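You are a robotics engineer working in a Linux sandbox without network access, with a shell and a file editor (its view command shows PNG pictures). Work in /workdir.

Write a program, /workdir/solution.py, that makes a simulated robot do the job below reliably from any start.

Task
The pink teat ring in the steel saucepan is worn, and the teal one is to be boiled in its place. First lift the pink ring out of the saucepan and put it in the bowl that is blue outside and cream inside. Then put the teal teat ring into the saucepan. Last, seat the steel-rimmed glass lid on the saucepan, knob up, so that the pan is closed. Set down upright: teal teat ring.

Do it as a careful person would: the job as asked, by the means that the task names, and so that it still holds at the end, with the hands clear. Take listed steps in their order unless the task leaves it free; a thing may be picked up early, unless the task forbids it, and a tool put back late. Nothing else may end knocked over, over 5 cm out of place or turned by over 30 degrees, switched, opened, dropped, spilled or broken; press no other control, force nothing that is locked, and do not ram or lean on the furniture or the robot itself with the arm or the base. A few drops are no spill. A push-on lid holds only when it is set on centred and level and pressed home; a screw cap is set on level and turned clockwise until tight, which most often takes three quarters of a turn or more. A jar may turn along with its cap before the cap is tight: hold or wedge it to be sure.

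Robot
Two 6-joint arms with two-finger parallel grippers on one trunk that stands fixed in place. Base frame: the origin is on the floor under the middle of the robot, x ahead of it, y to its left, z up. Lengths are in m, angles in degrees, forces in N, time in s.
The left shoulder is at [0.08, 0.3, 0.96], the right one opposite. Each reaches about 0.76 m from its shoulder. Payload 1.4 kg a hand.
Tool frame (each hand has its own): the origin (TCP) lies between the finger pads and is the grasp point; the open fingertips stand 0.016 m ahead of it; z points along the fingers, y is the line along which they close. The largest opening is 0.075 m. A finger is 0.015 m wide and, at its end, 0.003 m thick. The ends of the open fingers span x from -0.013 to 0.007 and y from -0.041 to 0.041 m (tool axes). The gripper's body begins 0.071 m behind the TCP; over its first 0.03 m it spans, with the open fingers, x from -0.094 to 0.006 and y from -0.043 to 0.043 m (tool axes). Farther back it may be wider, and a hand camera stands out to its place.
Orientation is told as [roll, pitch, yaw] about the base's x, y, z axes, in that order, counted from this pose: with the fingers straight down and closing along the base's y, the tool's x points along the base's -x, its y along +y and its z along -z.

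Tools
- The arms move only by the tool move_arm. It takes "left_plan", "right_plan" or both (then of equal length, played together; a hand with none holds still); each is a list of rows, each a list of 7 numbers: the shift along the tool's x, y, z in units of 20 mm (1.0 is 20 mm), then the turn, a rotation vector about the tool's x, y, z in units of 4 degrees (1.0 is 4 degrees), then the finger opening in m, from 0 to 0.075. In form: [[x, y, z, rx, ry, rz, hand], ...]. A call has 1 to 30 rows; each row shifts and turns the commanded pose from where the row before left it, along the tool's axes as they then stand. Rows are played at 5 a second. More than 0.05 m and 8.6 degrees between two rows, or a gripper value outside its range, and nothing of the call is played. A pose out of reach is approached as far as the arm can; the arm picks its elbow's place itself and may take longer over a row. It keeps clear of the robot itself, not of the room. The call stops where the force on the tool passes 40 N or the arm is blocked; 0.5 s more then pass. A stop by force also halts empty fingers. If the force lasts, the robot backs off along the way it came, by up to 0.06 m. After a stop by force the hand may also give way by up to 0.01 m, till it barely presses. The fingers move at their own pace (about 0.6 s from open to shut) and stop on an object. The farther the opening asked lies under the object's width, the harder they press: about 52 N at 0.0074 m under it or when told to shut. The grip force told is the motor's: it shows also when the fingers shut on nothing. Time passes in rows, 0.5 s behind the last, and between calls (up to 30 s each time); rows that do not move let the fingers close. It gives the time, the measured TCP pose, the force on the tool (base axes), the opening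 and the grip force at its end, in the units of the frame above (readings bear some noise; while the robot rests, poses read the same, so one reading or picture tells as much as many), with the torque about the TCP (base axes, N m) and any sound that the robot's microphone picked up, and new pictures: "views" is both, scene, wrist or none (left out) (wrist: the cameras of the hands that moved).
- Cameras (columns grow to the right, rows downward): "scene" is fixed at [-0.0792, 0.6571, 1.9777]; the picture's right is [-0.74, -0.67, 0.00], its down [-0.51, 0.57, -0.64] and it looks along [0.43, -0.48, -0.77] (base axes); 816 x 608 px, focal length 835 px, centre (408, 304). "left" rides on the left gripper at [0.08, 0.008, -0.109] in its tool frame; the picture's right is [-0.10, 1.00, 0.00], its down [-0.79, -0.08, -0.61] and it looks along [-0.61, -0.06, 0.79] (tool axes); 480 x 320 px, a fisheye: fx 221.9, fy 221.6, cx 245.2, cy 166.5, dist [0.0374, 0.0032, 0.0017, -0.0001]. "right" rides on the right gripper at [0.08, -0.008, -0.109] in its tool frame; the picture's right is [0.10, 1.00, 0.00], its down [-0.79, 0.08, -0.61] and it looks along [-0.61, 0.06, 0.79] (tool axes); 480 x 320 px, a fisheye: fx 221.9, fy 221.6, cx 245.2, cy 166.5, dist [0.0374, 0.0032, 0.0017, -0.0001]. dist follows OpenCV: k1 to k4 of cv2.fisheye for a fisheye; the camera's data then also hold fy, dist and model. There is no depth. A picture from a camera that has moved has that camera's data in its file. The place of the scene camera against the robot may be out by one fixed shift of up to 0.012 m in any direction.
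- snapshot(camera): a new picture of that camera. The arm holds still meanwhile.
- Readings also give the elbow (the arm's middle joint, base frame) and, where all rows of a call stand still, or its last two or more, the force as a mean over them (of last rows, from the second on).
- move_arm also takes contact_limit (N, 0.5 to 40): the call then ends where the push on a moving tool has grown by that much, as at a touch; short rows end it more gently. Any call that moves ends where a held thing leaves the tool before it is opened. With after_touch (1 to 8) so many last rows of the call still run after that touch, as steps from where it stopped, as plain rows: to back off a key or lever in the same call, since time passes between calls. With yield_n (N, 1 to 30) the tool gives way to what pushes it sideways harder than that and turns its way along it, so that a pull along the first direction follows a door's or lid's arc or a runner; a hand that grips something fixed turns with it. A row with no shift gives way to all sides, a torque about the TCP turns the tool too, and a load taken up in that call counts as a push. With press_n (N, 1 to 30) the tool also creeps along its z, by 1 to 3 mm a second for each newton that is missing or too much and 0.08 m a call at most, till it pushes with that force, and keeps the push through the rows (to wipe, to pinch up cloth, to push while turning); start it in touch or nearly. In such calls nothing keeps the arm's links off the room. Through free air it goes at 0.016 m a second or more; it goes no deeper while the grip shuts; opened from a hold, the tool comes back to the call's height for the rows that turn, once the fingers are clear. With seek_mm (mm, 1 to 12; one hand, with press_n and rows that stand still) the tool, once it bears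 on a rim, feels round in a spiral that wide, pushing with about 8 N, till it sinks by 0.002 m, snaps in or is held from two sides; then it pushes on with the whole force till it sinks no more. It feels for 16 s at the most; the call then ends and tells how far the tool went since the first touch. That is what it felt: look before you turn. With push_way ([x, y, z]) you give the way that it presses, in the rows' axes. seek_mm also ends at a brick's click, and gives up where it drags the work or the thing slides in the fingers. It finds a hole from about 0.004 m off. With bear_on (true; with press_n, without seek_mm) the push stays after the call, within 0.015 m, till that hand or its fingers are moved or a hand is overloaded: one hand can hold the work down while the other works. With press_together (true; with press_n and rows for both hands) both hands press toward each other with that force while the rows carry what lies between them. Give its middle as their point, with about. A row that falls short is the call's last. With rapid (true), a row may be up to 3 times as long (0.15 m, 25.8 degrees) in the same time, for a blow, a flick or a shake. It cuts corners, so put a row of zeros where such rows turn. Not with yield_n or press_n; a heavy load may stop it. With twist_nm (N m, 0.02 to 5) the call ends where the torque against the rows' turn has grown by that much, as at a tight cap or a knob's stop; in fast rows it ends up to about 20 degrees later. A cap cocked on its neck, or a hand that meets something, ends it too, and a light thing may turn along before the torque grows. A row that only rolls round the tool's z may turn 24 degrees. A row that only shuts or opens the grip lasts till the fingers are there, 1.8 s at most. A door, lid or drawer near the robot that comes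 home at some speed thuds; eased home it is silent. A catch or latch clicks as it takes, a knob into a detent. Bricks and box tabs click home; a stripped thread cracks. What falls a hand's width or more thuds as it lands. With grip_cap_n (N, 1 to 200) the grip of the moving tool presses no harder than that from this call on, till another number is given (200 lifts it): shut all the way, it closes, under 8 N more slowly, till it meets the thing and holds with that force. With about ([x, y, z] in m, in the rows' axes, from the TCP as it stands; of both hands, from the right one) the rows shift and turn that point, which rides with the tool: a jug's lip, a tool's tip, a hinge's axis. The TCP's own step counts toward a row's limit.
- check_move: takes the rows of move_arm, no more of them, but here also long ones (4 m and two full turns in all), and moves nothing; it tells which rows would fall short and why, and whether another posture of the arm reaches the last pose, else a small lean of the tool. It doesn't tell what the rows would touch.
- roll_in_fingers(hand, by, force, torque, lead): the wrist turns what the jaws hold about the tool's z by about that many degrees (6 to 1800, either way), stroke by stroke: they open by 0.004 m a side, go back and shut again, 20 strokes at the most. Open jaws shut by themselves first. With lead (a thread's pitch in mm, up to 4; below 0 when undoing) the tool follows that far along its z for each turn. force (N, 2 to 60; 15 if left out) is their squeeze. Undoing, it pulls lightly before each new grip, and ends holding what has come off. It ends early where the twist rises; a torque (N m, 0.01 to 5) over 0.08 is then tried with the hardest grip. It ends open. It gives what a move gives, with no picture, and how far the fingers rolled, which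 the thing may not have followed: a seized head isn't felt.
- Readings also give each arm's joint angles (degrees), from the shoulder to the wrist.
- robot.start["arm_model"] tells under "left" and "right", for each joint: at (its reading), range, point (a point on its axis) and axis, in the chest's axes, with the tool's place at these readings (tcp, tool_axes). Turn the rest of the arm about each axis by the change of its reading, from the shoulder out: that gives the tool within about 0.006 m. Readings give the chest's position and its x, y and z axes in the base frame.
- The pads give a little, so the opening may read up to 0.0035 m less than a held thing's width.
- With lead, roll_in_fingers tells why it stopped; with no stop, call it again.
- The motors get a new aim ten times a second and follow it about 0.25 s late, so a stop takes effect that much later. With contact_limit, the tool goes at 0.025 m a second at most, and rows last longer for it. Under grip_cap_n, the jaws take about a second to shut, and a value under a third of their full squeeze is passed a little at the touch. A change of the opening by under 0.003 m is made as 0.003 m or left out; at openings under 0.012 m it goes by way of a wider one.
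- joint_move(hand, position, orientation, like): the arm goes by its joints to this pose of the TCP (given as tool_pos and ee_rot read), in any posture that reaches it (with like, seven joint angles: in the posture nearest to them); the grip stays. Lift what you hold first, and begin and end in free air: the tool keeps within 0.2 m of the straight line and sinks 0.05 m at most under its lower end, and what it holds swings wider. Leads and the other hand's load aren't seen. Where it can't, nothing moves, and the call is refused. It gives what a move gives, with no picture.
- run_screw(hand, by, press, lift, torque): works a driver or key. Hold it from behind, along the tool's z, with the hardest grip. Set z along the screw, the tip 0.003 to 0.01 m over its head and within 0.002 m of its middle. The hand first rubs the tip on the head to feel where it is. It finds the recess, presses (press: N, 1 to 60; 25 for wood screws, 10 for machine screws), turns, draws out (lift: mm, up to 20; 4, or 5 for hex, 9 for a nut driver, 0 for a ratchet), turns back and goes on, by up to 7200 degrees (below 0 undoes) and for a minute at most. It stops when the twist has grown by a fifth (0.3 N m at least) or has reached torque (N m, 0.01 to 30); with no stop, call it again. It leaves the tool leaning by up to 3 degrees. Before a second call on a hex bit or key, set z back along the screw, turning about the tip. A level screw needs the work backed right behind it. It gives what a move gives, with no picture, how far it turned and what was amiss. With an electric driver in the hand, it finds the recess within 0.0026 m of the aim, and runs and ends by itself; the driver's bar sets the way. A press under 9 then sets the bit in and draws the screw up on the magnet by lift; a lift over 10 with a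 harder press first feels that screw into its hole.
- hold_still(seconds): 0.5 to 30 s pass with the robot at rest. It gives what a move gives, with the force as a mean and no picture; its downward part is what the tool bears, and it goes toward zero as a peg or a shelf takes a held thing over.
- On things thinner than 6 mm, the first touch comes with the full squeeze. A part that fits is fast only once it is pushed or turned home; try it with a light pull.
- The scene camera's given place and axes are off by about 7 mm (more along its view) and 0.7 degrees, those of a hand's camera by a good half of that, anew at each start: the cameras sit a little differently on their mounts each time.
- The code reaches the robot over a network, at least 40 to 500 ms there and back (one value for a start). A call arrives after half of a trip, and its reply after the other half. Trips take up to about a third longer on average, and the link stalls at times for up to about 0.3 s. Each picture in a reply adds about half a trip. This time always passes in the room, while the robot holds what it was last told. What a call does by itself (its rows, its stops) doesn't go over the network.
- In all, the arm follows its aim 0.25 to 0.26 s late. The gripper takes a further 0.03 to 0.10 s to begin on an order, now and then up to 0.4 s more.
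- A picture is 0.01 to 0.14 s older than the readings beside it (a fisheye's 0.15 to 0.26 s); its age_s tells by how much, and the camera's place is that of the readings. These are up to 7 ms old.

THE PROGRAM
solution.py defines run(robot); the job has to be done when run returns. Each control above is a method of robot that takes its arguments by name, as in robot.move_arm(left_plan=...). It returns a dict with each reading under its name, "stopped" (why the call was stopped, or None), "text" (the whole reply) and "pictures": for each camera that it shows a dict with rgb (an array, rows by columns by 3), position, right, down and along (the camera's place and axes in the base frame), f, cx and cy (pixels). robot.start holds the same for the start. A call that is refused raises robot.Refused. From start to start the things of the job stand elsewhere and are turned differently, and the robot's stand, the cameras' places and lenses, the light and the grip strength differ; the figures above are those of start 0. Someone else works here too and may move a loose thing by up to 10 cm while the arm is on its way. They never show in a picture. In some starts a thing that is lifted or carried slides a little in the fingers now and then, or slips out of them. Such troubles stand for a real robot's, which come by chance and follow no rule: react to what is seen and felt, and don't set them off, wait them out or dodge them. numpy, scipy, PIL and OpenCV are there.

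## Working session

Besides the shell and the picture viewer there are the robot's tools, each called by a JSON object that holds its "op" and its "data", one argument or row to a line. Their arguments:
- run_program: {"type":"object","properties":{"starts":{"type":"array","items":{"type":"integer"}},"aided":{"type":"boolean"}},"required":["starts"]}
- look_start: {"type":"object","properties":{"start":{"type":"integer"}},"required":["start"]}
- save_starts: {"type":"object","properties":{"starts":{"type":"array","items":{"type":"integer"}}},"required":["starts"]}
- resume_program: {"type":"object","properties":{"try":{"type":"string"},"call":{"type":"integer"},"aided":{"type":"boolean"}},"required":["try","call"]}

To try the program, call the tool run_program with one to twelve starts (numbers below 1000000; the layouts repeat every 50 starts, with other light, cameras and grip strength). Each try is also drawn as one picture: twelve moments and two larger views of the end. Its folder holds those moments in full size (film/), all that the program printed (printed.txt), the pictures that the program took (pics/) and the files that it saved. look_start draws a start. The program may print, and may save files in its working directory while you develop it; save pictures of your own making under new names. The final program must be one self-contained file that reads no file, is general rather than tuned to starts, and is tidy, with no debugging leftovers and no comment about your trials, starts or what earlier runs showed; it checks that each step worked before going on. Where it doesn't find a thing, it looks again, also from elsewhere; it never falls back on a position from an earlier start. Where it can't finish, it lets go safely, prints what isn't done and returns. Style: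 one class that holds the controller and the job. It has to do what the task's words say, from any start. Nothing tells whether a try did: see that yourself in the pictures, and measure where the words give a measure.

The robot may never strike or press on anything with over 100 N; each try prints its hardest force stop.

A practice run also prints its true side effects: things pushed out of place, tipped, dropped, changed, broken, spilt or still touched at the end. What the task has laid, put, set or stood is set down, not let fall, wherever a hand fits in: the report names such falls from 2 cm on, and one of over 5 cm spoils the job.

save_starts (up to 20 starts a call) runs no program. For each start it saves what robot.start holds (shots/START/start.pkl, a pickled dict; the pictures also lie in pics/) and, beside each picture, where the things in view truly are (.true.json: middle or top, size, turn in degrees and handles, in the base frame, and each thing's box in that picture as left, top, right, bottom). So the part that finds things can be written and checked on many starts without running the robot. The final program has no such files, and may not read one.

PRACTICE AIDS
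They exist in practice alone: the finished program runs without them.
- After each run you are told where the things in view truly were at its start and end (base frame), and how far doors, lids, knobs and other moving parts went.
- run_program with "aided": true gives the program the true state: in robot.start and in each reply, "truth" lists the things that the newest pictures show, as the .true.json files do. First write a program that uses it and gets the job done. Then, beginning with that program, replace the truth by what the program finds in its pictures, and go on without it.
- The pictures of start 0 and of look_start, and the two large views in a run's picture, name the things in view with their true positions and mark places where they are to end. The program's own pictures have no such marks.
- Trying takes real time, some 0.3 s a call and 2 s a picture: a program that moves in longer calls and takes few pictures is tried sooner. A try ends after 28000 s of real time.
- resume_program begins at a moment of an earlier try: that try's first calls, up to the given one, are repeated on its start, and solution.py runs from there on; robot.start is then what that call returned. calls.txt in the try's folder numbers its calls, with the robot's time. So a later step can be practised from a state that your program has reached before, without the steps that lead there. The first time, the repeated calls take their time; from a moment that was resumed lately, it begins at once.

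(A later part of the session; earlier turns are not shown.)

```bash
            plans = [self.plan_grasp(hand, name, vessel)]
        else:
            plans = [self.plan_rescue(hand, name, part) for part in ("collar", "dome")]
        cost, self.part, axes = min(plans, key=lambda plan: plan[0])
        if np.isinf(cost):
            raise Unfinished(f"the {name} lies where the hand cannot take it")
        ground = self.ground(name)
        self.grip[hand] = GRIPS[self.part][1]
        if not self.travel(hand, self.gate(self.grip_point(name, self.part) - axes @ BITE, axes, ground), axes):
            return False
        if self.approach(hand, name, axes):
            self.set_grip(hand, 0.0, grip_cap_n=40 if name == "lid" else 15)
            position, axes = self.taken = self.pose(hand)
            if self.state[hand + "_finger_gap"] > 0.003:
                self.held = name, axes.T @ (self.place[name] - position), axes.T @ self.axis[name]
            else:
                self.set_grip(hand, GRIPS[self.part][1])
        self.lift(hand, ground)
        view = self.held and self.look(hand)
        if self.held:
            self.see_held(hand, view)
        return self.held is not None

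    def touch_down(self, hand, seat, heights, sweep=True):
        """Lower the held thing through these heights and on until it rests on a point."""
        for height in (*heights, -0.003, -0.003):
            axes = self.pose(hand)[1]
            end = self.end_pose(seat, axes)
            target = self.above(end, axes, height, sweep)
            if not self.move(hand, target, pace=0.01) or not self.held:
                return False
            print("down", height, "err", np.round((self.pose(hand)[0] - target) * 1000, 1))
            if height < 0 and self.pose(hand)[0][2] < end[2] + 0.001:
                break
        return True

    def lower(self, hand, vessel):
        """Carry the held thing down until it rests in or on a vessel; False if that went amiss."""
        name = self.held[0]
        axes = self.plan_release(hand, vessel)
        sightings = 0
        for height in (0.05, 0.05, 0.05) if name == "lid" else (0.13, 0.07, 0.042):
            if angle(axes @ self.held[2], UP) < 6:
                axes = swing(axes @ self.held[2], UP) @ axes
            before = self.place[vessel]
            target = self.above(self.end_pose(before + UP * self.rest_height(name, vessel), axes), axes, height, name != "lid")
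            if name == "lid" and sightings:
                target[2] = max(target[2], self.pose(hand)[0][2])
            if not self.move(hand, target, axes, pace=0.02) or not self.held:
                return False
            seen = self.see(hand, vessel)
            sightings += seen
            shift = np.linalg.norm(self.place[vessel] - before)
            print("put", height, seen, "s%.2f" % (self.dbg if seen else 0), np.round((self.place[vessel] - before) * 1000, 1), "err", np.round((self.pose(hand)[0] - target) * 1000, 1))
            if not self.held or shift > 0.015:
                return False
            if name == "lid" and seen and shift < 0.005:
                break
        seat = self.place[vessel] + UP * self.rest_height(name, vessel)
        return sightings > 0 and self.touch_down(hand, seat, (0.028, 0.012) if name == "lid" else (0.018,), name != "lid")

    def put_back(self, hand):
        """Set the held thing down where it was taken from."""
        ground = self.ground(self.held[0])
        position, axes = self.taken
        self.travel(hand, self.gate(position, axes, ground), axes)
        for height in (0.07, 0.03, 0.01, 0.0):
            self.move(hand, self.above(position, axes, height), pace=0.015)
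        self.let_go(hand, ground)

    def stand_up(self, hand):
        """Set a ring that was taken lying down on the counter, to be taken again."""
        name = self.held[0]
        spot, axes = self.plan_standing(hand)
        there = self.travel(hand, self.gate(self.end_pose(spot, axes), axes, spot[2]), axes)
        if there and self.held and self.touch_down(hand, spot, (0.07, 0.04, 0.018)):
            self.place[name], self.axis[name] = spot, UP
            self.let_go(hand, spot[2])
            return
        self.lift(hand, spot[2])
        if self.held:
            self.put_back(hand)

    def put(self, hand, vessel):
        """Set the held thing down in or on a vessel; False if it went anywhere else."""
        name = self.held[0]
        for _ in range(4):
            self.carriage = self.plan_release(hand, vessel)
            if name == "teal" and angle(self.carriage @ self.held[2], UP) > SELF_RIGHTING + 5:
                self.stand_up(hand)
                return False
            self.locate(hand, vessel)
            if self.held and self.lower(hand, vessel):
                self.let_go(hand, self.ground(vessel))
                self.place[name], self.axis[name] = self.place[vessel] + UP * self.rest_height(name, vessel), UP
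                return True
            self.lift(hand, self.ground(vessel))
            if not self.held:
                return False
        self.put_back(hand)
        return False

    def is_placed(self, name, vessel):
        offset = self.place[name] - self.place[vessel] - UP * self.rest_height(name, vessel)
        print("check", name, np.round(offset * 1000, 1), "%.1f" % angle(self.axis[name], UP))
        if name == "lid":
            return np.linalg.norm(offset) < 0.01 and angle(self.axis[name], UP) < 3
        return self.vessel_of(self.place[name]) == vessel and (name == "pink" or angle(self.axis[name], UP) < 20)

    def transfer(self, hand, name, vessel):
        """Take a thing to its place until it has been set down there and is seen to be there."""
        set_down = False
        for attempts_left in range(8, -1, -1):
            self.set_grip(hand, GRIPS["knob" if name == "lid" else "teat"][1])
            self.locate(hand, name)
            if self.is_placed(name, vessel) and (set_down or attempts_left < 5):
                return
            set_down = attempts_left and self.pick(hand, name, vessel) and self.put(hand, vessel)
        raise Unfinished(f"the {name} could not be set down in its place")

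    def run(self):
        self.prepare()
        self.locate("right", "bowl")
        self.locate("right", "pan")
        self.transfer("right", "pink", "bowl")
        self.rest("right")
        self.locate("left", "pan")
        self.locate("left", "lid")
        self.transfer("left", "teal", "pan")
        self.transfer("left", "lid", "pan")
        self.rest("left")
''')
rep('''WORKSPACE = np''','''# The hand as balls: x, y, z, radius, and a weight that lets the fingertips go nearer to things.
FINGER_BALLS = np.array([
    [-0.001, 0.001, 0.013, 0.003, 4], [0.003, 0.0, -0.010, 0.006, 1],
    [0.0, 0.008, -0.033, 0.009, 1], [-0.002, 0.018, -0.058, 0.012, 1],
])
HAND_BALLS = np.array([
    *[[x, y, -0.085, 0.016, 1] for x in (-0.008, -0.08) for y in (-0.033, 0.033)],
    *np.linspace([0.087, 0.008, -0.118, 0.015, 1], [0.01, 0.008, -0.122, 0.012, 1], 5),
    *[[-0.044, 0.0, z, 0.04, 1] for z in (-0.13, -0.18, -0.24)],
])

WORKSPACE = np''')
rep('# Round edges of each','''# Points of the counter that the left hand looks at for a lost thing, each with the hand's roll.
SEARCH = [(0.5, 0.3, 0), (0.7, 0.3, 0), (0.65, 0.1, 0), (0.5, 0.0, 0), (0.68, 0.0, 75), (0.6, -0.12, 75), (0.45, 0.5, 0)]
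# Round edges of each''')
rep('class TeatRingSwap:','''class Unfinished(Exception):
    """A step of the job cannot be done."""


class TeatRingSwap:''')
open('job.py','w').write(s)
E
cat > t_c.py <<'E'
from replay import *
import time
L=getlog('016_start209')
for i in (77,79,81,83):
    J=at(L,i if i!=83 else 82); J.handle=np.zeros(72); J.place.pop('teal',None); J.trace=[]
    v=J.hand_view('left') if i!=83 else J.make_view(L[i]['pictures']['scene'])
    t=time.time(); r=J.see_ring(v,'teal',.55); print(i,r,round(time.time()-t,1),J.trace)
    if r: print('   ',np.round(J.place['teal']+.026*J.axis['teal'],3),np.round(J.axis['teal'],2)); K=J
for part in('collar','dome'): c,p,a=K.plan_rescue('left','teal',part); print(np.round(a,2))
E
python t_c.py
```

```text
77 False 1.0 [(0, -77, np.float64(0.61), np.float64(-0.94), -64), (114, -31, np.float64(0.76), np.float32(0.0), -100), (112, 8, np.float64(0.73), np.float32(-0.67), -102), (114, 120, np.float64(0.72), np.float64(1.0), -72), (117, 123, np.float64(0.73), np.float64(1.0), -70), (108, 129, np.float64(0.7), np.float64(1.0), -79), (109, -89, np.float64(0.74), np.float32(-0.33), -101), (115, -65, np.float64(0.75), np.float32(0.0), -103), (116, -31, np.float64(0.75), np.float32(0.0), -97)]
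79 False 2.2 [(0, -10, np.float64(0.44), np.float64(-0.96), 40), (107, -55, np.float64(0.44), np.float32(-0.31), 10), (108, 95, np.float64(0.45), np.float64(1.0), 10), (116, 103, np.float64(0.47), np.float64(1.0), 15), (116, 117, np.float64(0.44), np.float64(-0.85), 31), (116, -160, np.float64(0.47), np.float64(-1.0), 40), (116, -123, np.float64(0.48), np.float32(0.0), 21), (117, -94, np.float64(0.49), np.float32(0.0), 25), (110, -88, np.float64(0.48), np.float32(0.0), 26)]
81 True 0.8 [(0, -46, np.float64(0.65), np.float64(-0.73), -21), (107, -54, np.float64(0.83), np.float32(0.0), -32), (106, 101, np.float64(0.89), np.float64(1.0), -17), (116, 110, np.float64(0.92), np.float64(1.0), -18), (115, 110, np.float64(0.92), np.float64(1.0), -19), (115, -158, np.float64(0.69), np.float32(0.0), -41), (113, -101, np.float64(0.84), np.float32(0.0), -28), (117, -100, np.float64(0.83), np.float32(0.0), -27), (116, -62, np.float64(0.83), np.float32(0.0), -26)]
    [0.596 0.102 0.84 ] [-0.31  0.85 -0.43]
83 False 1.1 [(0, -35, np.float64(0.52), np.float64(-0.31), 17), (106, -56, np.float64(0.54), np.float32(-0.67), -10), (107, 99, np.float64(0.6), np.float64(1.0), 19), (116, 107, np.float64(0.62), np.float64(1.0), 56), (117, 133, np.float64(0.49), np.float64(-0.56), 0), (117, 172, np.float64(0.52), np.float64(0.33), 3), (116, -121, np.float64(0.54), np.float32(0.0), 7), (115, -112, np.float64(0.54), np.float32(0.0), 2), (116, -59, np.float64(0.53), np.float32(0.0), -17)]
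teal rescue plan collar [-6.] [72.] left 29.0 cost 32.8 reach 0.0124 room 0.0093
[[-0.22  0.92  0.33]
 [ 0.69  0.38 -0.61]
 [-0.69  0.09 -0.72]]
teal rescue plan dome [-6.] [76.] left 33.0 cost 92.6 reach 0.0080 room 0.0030
[[-0.24  0.92  0.31]
 [ 0.73  0.38 -0.56]
 [-0.64  0.09 -0.77]]
```

```bash
cd /workdir && wc -l job.py && sed -n 1,420p job.py
```

```text
1030 job.py
"""Swap the pink teat ring in the saucepan for the teal one, then close the pan.

The arms' readings are only good to about a centimetre, so every grasp and every
set-down is steered by the camera of the hand that does it.
"""
import cv2
import numpy as np
from scipy.optimize import least_squares
from scipy.spatial.transform import Rotation

UP = np.array([0.0, 0.0, 1.0])
LEVEL = np.array([1.0, 1.0, 0.0])
FINGERS_DOWN = np.diag([-1.0, 1.0, -1.0])
SIDE = {"left": 1.0, "right": -1.0}
OPEN = 0.075

# The arm: its upright first axis (for the left side), link lengths and the wrist in tool axes.
SHOULDER, SHOULDER_OFFSET = np.array([0.06, 0.3, 0.96]), 0.02
UPPER_ARM, FOREARM, WRIST_LINK, FOREARM_KINK = 0.264, 0.2523, 0.074, np.radians(13.8)
WRIST = np.array([-0.044, 0.0, -0.166])

# A finger's outline as its camera sees it; y counts from the pad.
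FINGER_EDGES = np.array([
    [[-0.051, 0.002, -0.0365], [-0.009, 0.0, 0.011]],
    [[0.006, 0.0024, 0.016], [0.006, 0.0075, -0.012]],
    [[0.006, 0.0075, -0.012], [0.006, 0.0249, -0.054]],
])
FINGER_CORNERS = np.array([
    [0.007, 0.0, 0.017], [-0.009, 0.0, 0.015], [0.007, 0.003, 0.017], [0.007, 0.027, -0.056],
    [0.007, 0.029, -0.072], [0.007, 0.0, -0.072], [-0.075, 0.0, -0.065],
])

# The hand as balls: x, y, z, radius, and a weight that lets the fingertips go nearer to things.
FINGER_BALLS = np.array([
    [-0.001, 0.001, 0.013, 0.003, 4], [0.003, 0.0, -0.010, 0.006, 1],
    [0.0, 0.008, -0.033, 0.009, 1], [-0.002, 0.018, -0.058, 0.012, 1],
])
HAND_BALLS = np.array([
    *[[x, y, -0.085, 0.016, 1] for x in (-0.008, -0.08) for y in (-0.033, 0.033)],
    *np.linspace([0.087, 0.008, -0.118, 0.015, 1], [0.01, 0.008, -0.122, 0.012, 1], 5),
    *[[-0.044, 0.0, z, 0.04, 1] for z in (-0.13, -0.18, -0.24)],
])

WORKSPACE = np.array([0.55, 0.0, 0.85])  # the middle of the counter top within reach
# Points of the counter that the left hand looks at for a lost thing, each with the hand's roll.
SEARCH = [(0.5, 0.3, 0), (0.7, 0.3, 0), (0.65, 0.1, 0), (0.5, 0.0, 0), (0.68, 0.0, 75), (0.6, -0.12, 75), (0.45, 0.5, 0)]
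# Round edges of each thing: radius, height over its foot, and +1 where the inside is brighter.
RIMS = {
    "bowl": [(0.075, 0.0677, 1)],
    "pan": [(0.0895, 0.0927, 1)],
    "lid": [(0.0905, 0.010, 1), (0.0793, 0.010, -1)],
}
# A teat ring's convex parts as circles (radius, height): flange, collar, dome and tip of the teat.
RING_PARTS = [
    [(0.023, 0.0), (0.023, 0.005)],
    [(0.0205, 0.005), (0.0205, 0.0175), (0.019, 0.020)],
    [(0.0123, 0.020), (0.012, 0.028), (0.007, 0.036)],
    [(0.0055, 0.036), (0.006, 0.047), (0.002, 0.052)],
]
RING_HOLLOW = [(0.0185, 0.0)]
RING_LYING = np.radians(117.0)  # how far from upright a fallen ring comes to rest
FLOORS = {"pan": 0.005, "bowl": 0.008}
LID_SEAT = 0.086  # of the seated lid's foot over the pan's
# How a lid may lie on the pan or lean on it: its lean, how many directions to try, and its height.
LID_LEANS = [(0, 1, 0.09), (13, 7, 0.085), (26, 12, 0.06), (39, 16, 0.055), (52, 20, 0.07)]
PAN_HANDLE = np.linspace([0.1, 0.08], [0.245, 0.09], 10)  # radius and height along its middle
# What the hand has to keep clear of: hoops of inner radius, outer radius and height.
HOOPS = {
    "pan": [(0.082, 0.090, 0.093), (0.0, 0.085, 0.005)],
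    "bowl": [(0.067, 0.075, 0.068), (0.05, 0.07, 0.035), (0.035, 0.06, 0.016), (0.0, 0.05, 0.008)],
    "lid": [(0.0, 0.091, 0.013), (0.0, 0.07, 0.023), (0.0, 0.045, 0.031), (0.0, 0.02, 0.058)],
    "pink": [(0.0, 0.023, 0.052)],
    "teal": [(0.0, 0.023, 0.052)],
}
# Where a thing can be gripped: the height over its foot, and the opening that goes round it there.
GRIPS = {"teat": (0.045, 0.045), "dome": (0.028, 0.04), "collar": (0.012, 0.062), "knob": (0.048, OPEN)}
BITE = np.array([0.002, 0.0, 0.007])  # where that point is to lie in the tool frame
TRAVEL_HEIGHT = 0.185
# The way down to a thing, as heights and how far back the hand is there. It ends in a forward
# sweep, so that no joint turns round in its play on the last stretch.
DESCENT = ([0.0, 0.07, 0.14], [0.0, 0.05, 0.065])
SELF_RIGHTING = 40.0  # a ring let go at up to this lean, in degrees, falls onto its foot
# A collar's colour: its hue in degrees, and the mix of red, green and blue that shows it best.
COLOURS = {"pink": (338.0, [0.7, -1.0, 0.3]), "teal": (187.0, [-1.0, 0.7, 0.3])}


def unit(v):
    return v / (np.linalg.norm(v, axis=-1, keepdims=True) + 1e-12)


def turn(rotvec):
    return cv2.Rodrigues(np.array(rotvec, float))[0]


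def swing(a, b):
    """The smallest rotation that takes direction a to direction b."""
    normal = np.cross(a, b)
    if np.linalg.norm(normal) < 1e-6:
        normal = np.cross(a, [0.6, 0.8, 0.0])
    return turn(unit(normal) * np.radians(angle(a, b)))


def angle(a, b):
    return np.degrees(np.arccos(np.clip((a * b).sum(-1), -1.0, 1.0)))


def circle(count):
    a = np.linspace(0.0, 2 * np.pi, count, endpoint=False)
    return np.stack([np.cos(a), np.sin(a), 0 * a], -1)


def orientation(heading, tilt, roll=0.0):
    """Tool axes for fingers tilted forward from straight down, all in degrees."""
    angles = np.stack(np.broadcast_arrays(heading, -tilt, -roll), -1)
    return Rotation.from_euler("ZYZ", angles, degrees=True).as_matrix() @ FINGERS_DOWN


def dip(name, axis):
    """How far the lowest point of a leaning ring or lid lies under the middle of its foot."""
    radius, height = np.array([(0.08, 0.0)] if name == "lid" else sum(RING_PARTS, [])).T
    return (np.linalg.norm(axis[..., :2], axis=-1, keepdims=True) * radius - axis[..., 2:] * height).max(-1)


def leaning(tilt, count):
    """Directions all round that lean from upright by an angle in radians."""
    return circle(count) * np.sin(tilt) + UP * np.cos(tilt)


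def project(view, points):
    local = (points - view["origin"]) @ view["axes"]
    if view["dist"] is None:
        scale = 1.0 / np.maximum(local[..., 2], 1e-3)
    else:
        radius = np.hypot(local[..., 0], local[..., 1]) + 1e-9
        theta = np.minimum(np.arctan2(radius, local[..., 2]), 1.6)
        scale = theta * np.polyval([*view["dist"][::-1], 1.0], theta ** 2) / radius
    return local[..., :2] * scale[..., None] * view["focal"] + view["centre"]


def ray(view, pixel):
    flat = (pixel - view["centre"]) / view["focal"]
    if view["dist"] is None:
        return view["axes"] @ unit(np.r_[flat, 1.0])
    theta = bent = np.linalg.norm(flat)
    for _ in range(6):
        theta = bent / np.polyval([*view["dist"][::-1], 1.0], theta ** 2)
    return view["axes"] @ np.r_[unit(flat) * np.sin(theta), np.cos(theta)]


def sample(image, pixels, border=cv2.BORDER_REPLICATE):
    grid = pixels.astype(np.float32).reshape(len(pixels), -1, 2)
    return cv2.remap(image, grid, None, cv2.INTER_LINEAR, borderMode=border).reshape(pixels.shape[:-1])


def blur(image, sigma):
    return cv2.GaussianBlur(image.astype(np.float32), (0, 0), sigma)


def squared(v):
    """A field of plane vectors squared as complex numbers, so that opposite ones become equal."""
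    return np.array([v[0] ** 2 - v[1] ** 2, 2 * v[0] * v[1]])


def square(size):
    return np.ones((size, size), np.uint8)


class Unfinished(Exception):
    """A step of the job cannot be done."""


class TeatRingSwap:
    """The controller of both arms, their cameras, and the job itself."""

    trace = []

    def __init__(self, robot):
        self.robot = robot
        self.state = robot.start
        self.grip = {hand: OPEN for hand in SIDE}
        self.lean = {hand: np.eye(3) for hand in SIDE}  # true tool axes in the read ones
        self.mount = {}  # each hand camera's place and axes in the tool frame
        for hand in SIDE:
            view = self.make_view(robot.start["pictures"][hand])
            position, axes = self.pose(hand)
            self.mount[hand] = (axes.T @ (view["origin"] - position), axes.T @ view["axes"])
        self.place = {}  # the middle of each thing's foot, as last seen
        self.axis = {}  # and the direction of its top
        self.handle = np.zeros(72)  # the evidence for each direction of the pan's handle
        self.part = "teat"  # the part by which the thing in hand, or the next, is gripped
        self.carriage = None  # the tool axes in which the held thing is carried
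        self.held = None  # the name of the thing in hand, and its foot and axis in the tool frame

    # ------------------------------------------------------------------ motion

    def read_axes(self, hand):
        return Rotation.from_euler("xyz", self.state[hand + "_ee_rot"], degrees=True).as_matrix() @ FINGERS_DOWN

    def pose(self, hand):
        return np.array(self.state[hand + "_tool_pos"]), self.read_axes(hand) @ self.lean[hand]

    def play(self, hand, steps, **options):
        rows = [[*map(float, step), self.grip[hand]] for step in steps]
        self.state = self.robot.move_arm(**{hand + "_plan": rows}, **options)
        if self.held and (self.state[hand + "_finger_gap"] < 0.003 or "left the tool" in str(self.state["stopped"])):
            print("NOTE lost", self.held[0])
            self.place.pop(self.held[0])
            self.held = None

    def move(self, hand, position, axes=None, pace=0.03):
        """Go in a straight line from the measured pose, easing in and out."""
        start, start_axes = self.pose(hand)
        axes = start_axes if axes is None else axes
        shift = position - start
        read = self.read_axes(hand)
        twist = Rotation.from_matrix(read.T @ axes @ self.lean[hand].T).as_rotvec()
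        count = max(np.linalg.norm(shift) / pace, np.degrees(np.linalg.norm(twist)) / 5.0)
        marks = (1 - np.cos(np.linspace(0.0, np.pi, int(count) + 2))) / 2
        steps = [np.r_[(read @ turn(twist * a)).T @ shift / 0.02, np.degrees(twist) / 4] * (b - a)
                 for a, b in zip(marks, marks[1:])]
        for first in range(0, len(steps), 30):
            self.play(hand, steps[first:first + 30])
            if self.state["stopped"]:
                return False
        reached, reached_axes = self.pose(hand)
        return np.linalg.norm(reached - position) < 0.035 and np.abs(reached_axes - axes).max() < 0.2

    def travel(self, hand, position, axes):
        """Go to a pose above the things, by way of a drawn-in pose if the straight way is out of reach."""
        start, start_axes = self.pose(hand)
        way = np.linspace(0.1, 0.9, 9)[:, None]
        turns = start_axes @ Rotation.from_rotvec(way * Rotation.from_matrix(start_axes.T @ axes).as_rotvec()).as_matrix()
        if self.spare_reach(hand, start + way * (position - start), turns).min() < 0.002:
            middle = (start + position) / 2
            outward = (middle - self.shoulder(hand)) * LEVEL
            middle += unit(outward) * np.clip(np.linalg.norm(outward) - 0.08, 0.3, 0.55) - outward
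            print("NOTE detour")
            if not self.move(hand, middle, orientation(self.heading(hand, middle), 40.0)):
                return False
        return self.move(hand, position, axes)

    def set_grip(self, hand, opening, **options):
        self.grip[hand] = opening
        self.play(hand, np.zeros((3, 6)), **options)

    @staticmethod
    def shoulder(hand):
        return SHOULDER * [1.0, SIDE[hand], 1.0]

    def heading(self, hand, point):
        outward = point - self.shoulder(hand)
        return np.degrees(np.arctan2(outward[..., 1], outward[..., 0]))

    def spare_reach(self, hand, position, axes):
        """How much farther the arm could stretch at these poses; negative where it cannot take them."""
        axes = axes @ self.lean[hand].T
        x, y, z = np.moveaxis(axes, -1, 0)
        wrist = position + axes @ WRIST - self.shoulder(hand)
        outward = unit(wrist * LEVEL)
        pitch = np.pi - np.arctan2((z * outward).sum(-1), -z[..., 2])
        out = np.linalg.norm(wrist[..., :2], axis=-1) - SHOULDER_OFFSET - WRIST_LINK * np.sin(pitch)
        rise = wrist[..., 2] - WRIST_LINK * np.cos(pitch)
        span = np.hypot(out, rise)
        fold = np.clip((span ** 2 + FOREARM ** 2 - UPPER_ARM ** 2) / (2 * span * FOREARM), -1.0, 1.0)
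        bend = pitch - np.arctan2(out, rise) - np.arccos(fold) - FOREARM_KINK
        unrolled = np.cross(np.cross(UP, outward), z)
        roll = np.arctan2((y * unrolled).sum(-1), (x * unrolled).sum(-1))
        in_range = (np.abs(bend) < np.radians(83)) & (np.abs(roll) < np.radians(112))
        return np.where(in_range, UPPER_ARM + FOREARM - span, -1.0)

    # ------------------------------------------------------------------ pictures

    @staticmethod
    def make_view(picture):
        colour = blur(picture["rgb"], 0.7)
        grey = colour.mean(-1)
        colour /= np.median(colour[grey > 30] / grey[grey > 30, None], axis=0)
        return {
            "colour": colour, "grey": grey, "tone": np.sqrt(grey + 5), "clear": np.ones_like(grey),
            "origin": np.array(picture["position"], float),
            "axes": np.column_stack([picture[key] for key in ("right", "down", "along")]),
            "focal": np.array([picture["f"], picture.get("fy", picture["f"])]),
            "centre": np.array([picture["cx"], picture["cy"]]) - 0.5,
            "dist": picture["dist"] if picture.get("model") == "fisheye" else None,
        }

    def look(self, hand):
        """A picture of a hand's camera, placed by the hand's pose, with the gripper masked out."""
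        self.play(hand, np.zeros((1, 6)), views="wrist")
        return self.hand_view(hand)

    def hand_view(self, hand):
        view = self.make_view(self.state["pictures"][hand])
        view["origin"], view["axes"] = self.mount[hand]
        clear = np.zeros(view["grey"].shape, np.uint8)
        cv2.circle(clear, tuple(view["centre"].astype(int).tolist()), int(1.09 * view["focal"][0]), 1, -1)
        corners = FINGER_CORNERS + [0.0, self.state[hand + "_finger_gap"] / 2, 0.0]
        body = np.linspace([0.007, -0.05, -0.062], [0.007, 0.05, -0.062], 5)
        for part in (corners, corners * [1, -1, 1], np.r_[body, body - [0.03, 0.0, 0.08]]):
            cv2.fillConvexPoly(clear, cv2.convexHull(project(view, part).astype(np.int32)), 0)
        view["clear"] = cv2.erode(clear, square(5), borderValue=0).astype(np.float32)
        position, axes = self.pose(hand)
        view["origin"], view["axes"] = position + axes @ view["origin"], axes @ view["axes"]
        return view

    def overview(self):
        return self.make_view(self.robot.snapshot(camera="scene")["pictures"]["scene"])

    @staticmethod
    def fit_edges(image, clear, outline, spread, windows):
        """Fit the parameters of outline(x) -> (pixels, normals toward the dark side) to an image.

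        Returns the parameters, and which points are in view and which lie on an edge.
        """
        x = np.zeros(len(spread))
        for window in windows:
            pixels, normals = outline(x)
            steps = np.arange(-window - 1, window + 1.01, 0.5)
            profile = sample(image, pixels[:, None] + steps[:, None] * normals[:, None])
            drop, steps = profile[:, :-2] - profile[:, 2:], steps[1:-1]
            left, middle, right = drop[:, :-2], drop[:, 1:-1], drop[:, 2:]
            peaks = middle * ((middle >= left) & (middle > right)) * np.exp(-0.5 * (steps[1:-1] / window) ** 2)
            best = np.arange(len(pixels)), peaks.argmax(1)
            a, b, c = left[best], middle[best], right[best]
            offset = steps[1:-1][best[1]] + 0.25 * (a - c) / np.minimum(a - 2 * b + c, -1e-6)
            found = pixels + offset[:, None] * normals
            seen = sample(clear, pixels, cv2.BORDER_CONSTANT) > 0.9
            good = seen & (peaks[best] > 0.15)

            def misfit(x):
                return np.r_[((outline(x)[0] - found) * normals).sum(1) * good, 0.3 * x / spread]

            x = least_squares(misfit, x, loss="cauchy", f_scale=0.6, x_scale=spread, max_nfev=12).x
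        return x, seen, good & (np.abs(misfit(x)[:len(good)]) < 0.8)

    def fit_mount(self, hand):
        """Correct the camera's place on the hand from the dark fingers against a bright wall."""
        view = self.look(hand)
        tone = view["tone"]
        origin, axes = self.mount[hand]
        edges = FINGER_EDGES + [0.0, self.state[hand + "_finger_gap"] / 2, 0.0]
        edges = np.r_[edges, edges[:, ::-1] * [1, -1, 1]]
        along = np.linspace(0.1, 0.9, 10)[:, None, None]
        points = (edges[:, 0] * (1 - along) + edges[:, 1] * along).reshape(-1, 3)
        ahead = points + 0.01 * np.tile(edges[:, 1] - edges[:, 0], (len(along), 1))

        def outline(x):
            moved = dict(view, origin=origin + x[:3], axes=turn(x[3:]) @ axes)
            pixels = project(moved, points)
            return pixels, unit(project(moved, ahead) - pixels) @ [[0.0, 1.0], [-1.0, 0.0]]

        def contrast(shift):
            pixels, normals = outline(np.r_[shift, 0.0, 0.0, 0.0])
            return np.tanh(sample(tone, pixels - 3 * normals) - sample(tone, pixels + 3 * normals)).sum()

        shifts = np.mgrid[-5:6, -5:6, -2:3].reshape(3, -1).T * [0.0025, 0.0025, 0.005] @ axes.T
        origin = origin + max(shifts, key=contrast)
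        x, _, on_edge = self.fit_edges(view["grey"] / 25, np.ones_like(tone), outline,
                                       np.repeat([0.004, 0.006], 3), (6, 4, 2))
        if on_edge.mean() > 0.75:
            self.mount[hand] = (origin + x[:3], turn(x[3:]) @ axes)
        return on_edge.mean() > 0.75

    def fit_rim(self, view, name, foot, axis, windows=(6, 4, 2, 2)):
        """Refine the pose of a round thing from a near guess: foot, axis and a score of 0 to 1."""
        frame = swing(UP, axis)
        height = RIMS[name][0][1]
        middle = foot + axis * height
        points = np.array([circle(120) * r + UP * (z - height) for r, z, _ in RIMS[name]])
        signs = np.array([sign for _, _, sign in RIMS[name]])[:, None, None]

        def outline(x):
            pixels = project(view, middle + x[:3] + points @ (frame @ turn([x[3], x[4], 0.0])).T)
            normals = unit(np.roll(pixels, -1, 1) - np.roll(pixels, 1, 1)) @ [[0.0, 1.0], [-1.0, 0.0]]
            return pixels.reshape(-1, 2), (normals * signs).reshape(-1, 2)

        spread = np.array([0.02, 0.02, 0.02, 0.08, 0.08])
        x, seen, on_edge = self.fit_edges(view["tone"], view["clear"], outline, spread, windows)
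        axis = frame @ turn([x[3], x[4], 0.0]) @ UP
        # A band counts most where both of its edges show: that tells the lid from the bare pan.
        matched = np.sqrt(on_edge.mean() * on_edge.reshape(len(points), -1).all(0).mean())
        return middle + x[:3] - axis * height, axis, matched / max(seen.mean(), 0.45)

    def find_rim(self, view, name, near, within, axis=UP):
        """Search the picture, flattened onto the plane of the rim, for a round thing: its fits."""
        cell, (radius, height, _) = 0.002, RIMS[name][0]
        cells = int((within + radius) / cell) + 10
        grid = np.mgrid[-cells:cells + 1, -cells:cells + 1] * cell
        plane = near + np.dstack([*grid, 0 * grid[0] + height]) @ swing(UP, axis).T
        pixels = project(view, plane)
        slope = np.array(np.gradient(blur(sample(view["tone"], pixels), 1.3)))
        slope *= sample(view["clear"], pixels, cv2.BORDER_CONSTANT) / (np.hypot(*slope) + 0.12)
        offsets = np.mgrid[-60:61, -60:61] * cell
        distance = np.hypot(*offsets) + 1e-9
        outward = offsets / distance
        above = (view["origin"] - plane[0, 0]) @ axis
        guesses = []
        for scale in np.arange(0.85, 1.16, 0.03):
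            if abs(above / scale - above) > 0.035:
                continue
            bands = np.array([-sign * np.exp(-0.5 * ((distance - r * scale) / 0.0015) ** 2) for r, _, sign in RIMS[name]])
            # Squared slopes ignore which side is brighter, so that glare beside a rim does not hide it.
            kernels = np.r_[outward * bands.sum(0), squared(outward) * np.abs(bands).sum(0)] / np.abs(bands).sum()
            score = sum(cv2.filter2D(s, -1, k.astype(np.float32), borderType=cv2.BORDER_CONSTANT)
                        for s, k in zip(np.r_[slope, squared(slope)], kernels))
            peak = (score == cv2.dilate(score, square(15))) & (np.hypot(*grid) < within)
            guesses += [(value, view["origin"] + (point - view["origin"]) / scale - axis * height)
                        for value, point in zip(score[peak], plane[peak])]
        fits = []
        for _, guess in sorted(guesses, key=lambda g: -g[0])[:8]:
            fits.append(self.fit_rim(view, name, guess, axis))
            if fits[-1][2] > 0.8 and self.could_be(view, name, *fits[-1][:2]):
                break
        return fits

    def could_be(self, view, name, foot, axis):
        """Whether a round edge at this pose can be the named thing, by its height, place and colours."""
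        height = foot[2] - WORKSPACE[2]
        if name == "lid":
            by_pan = "pan" in self.place and np.linalg.norm((foot - self.place["pan"])[:2]) < 0.18
```

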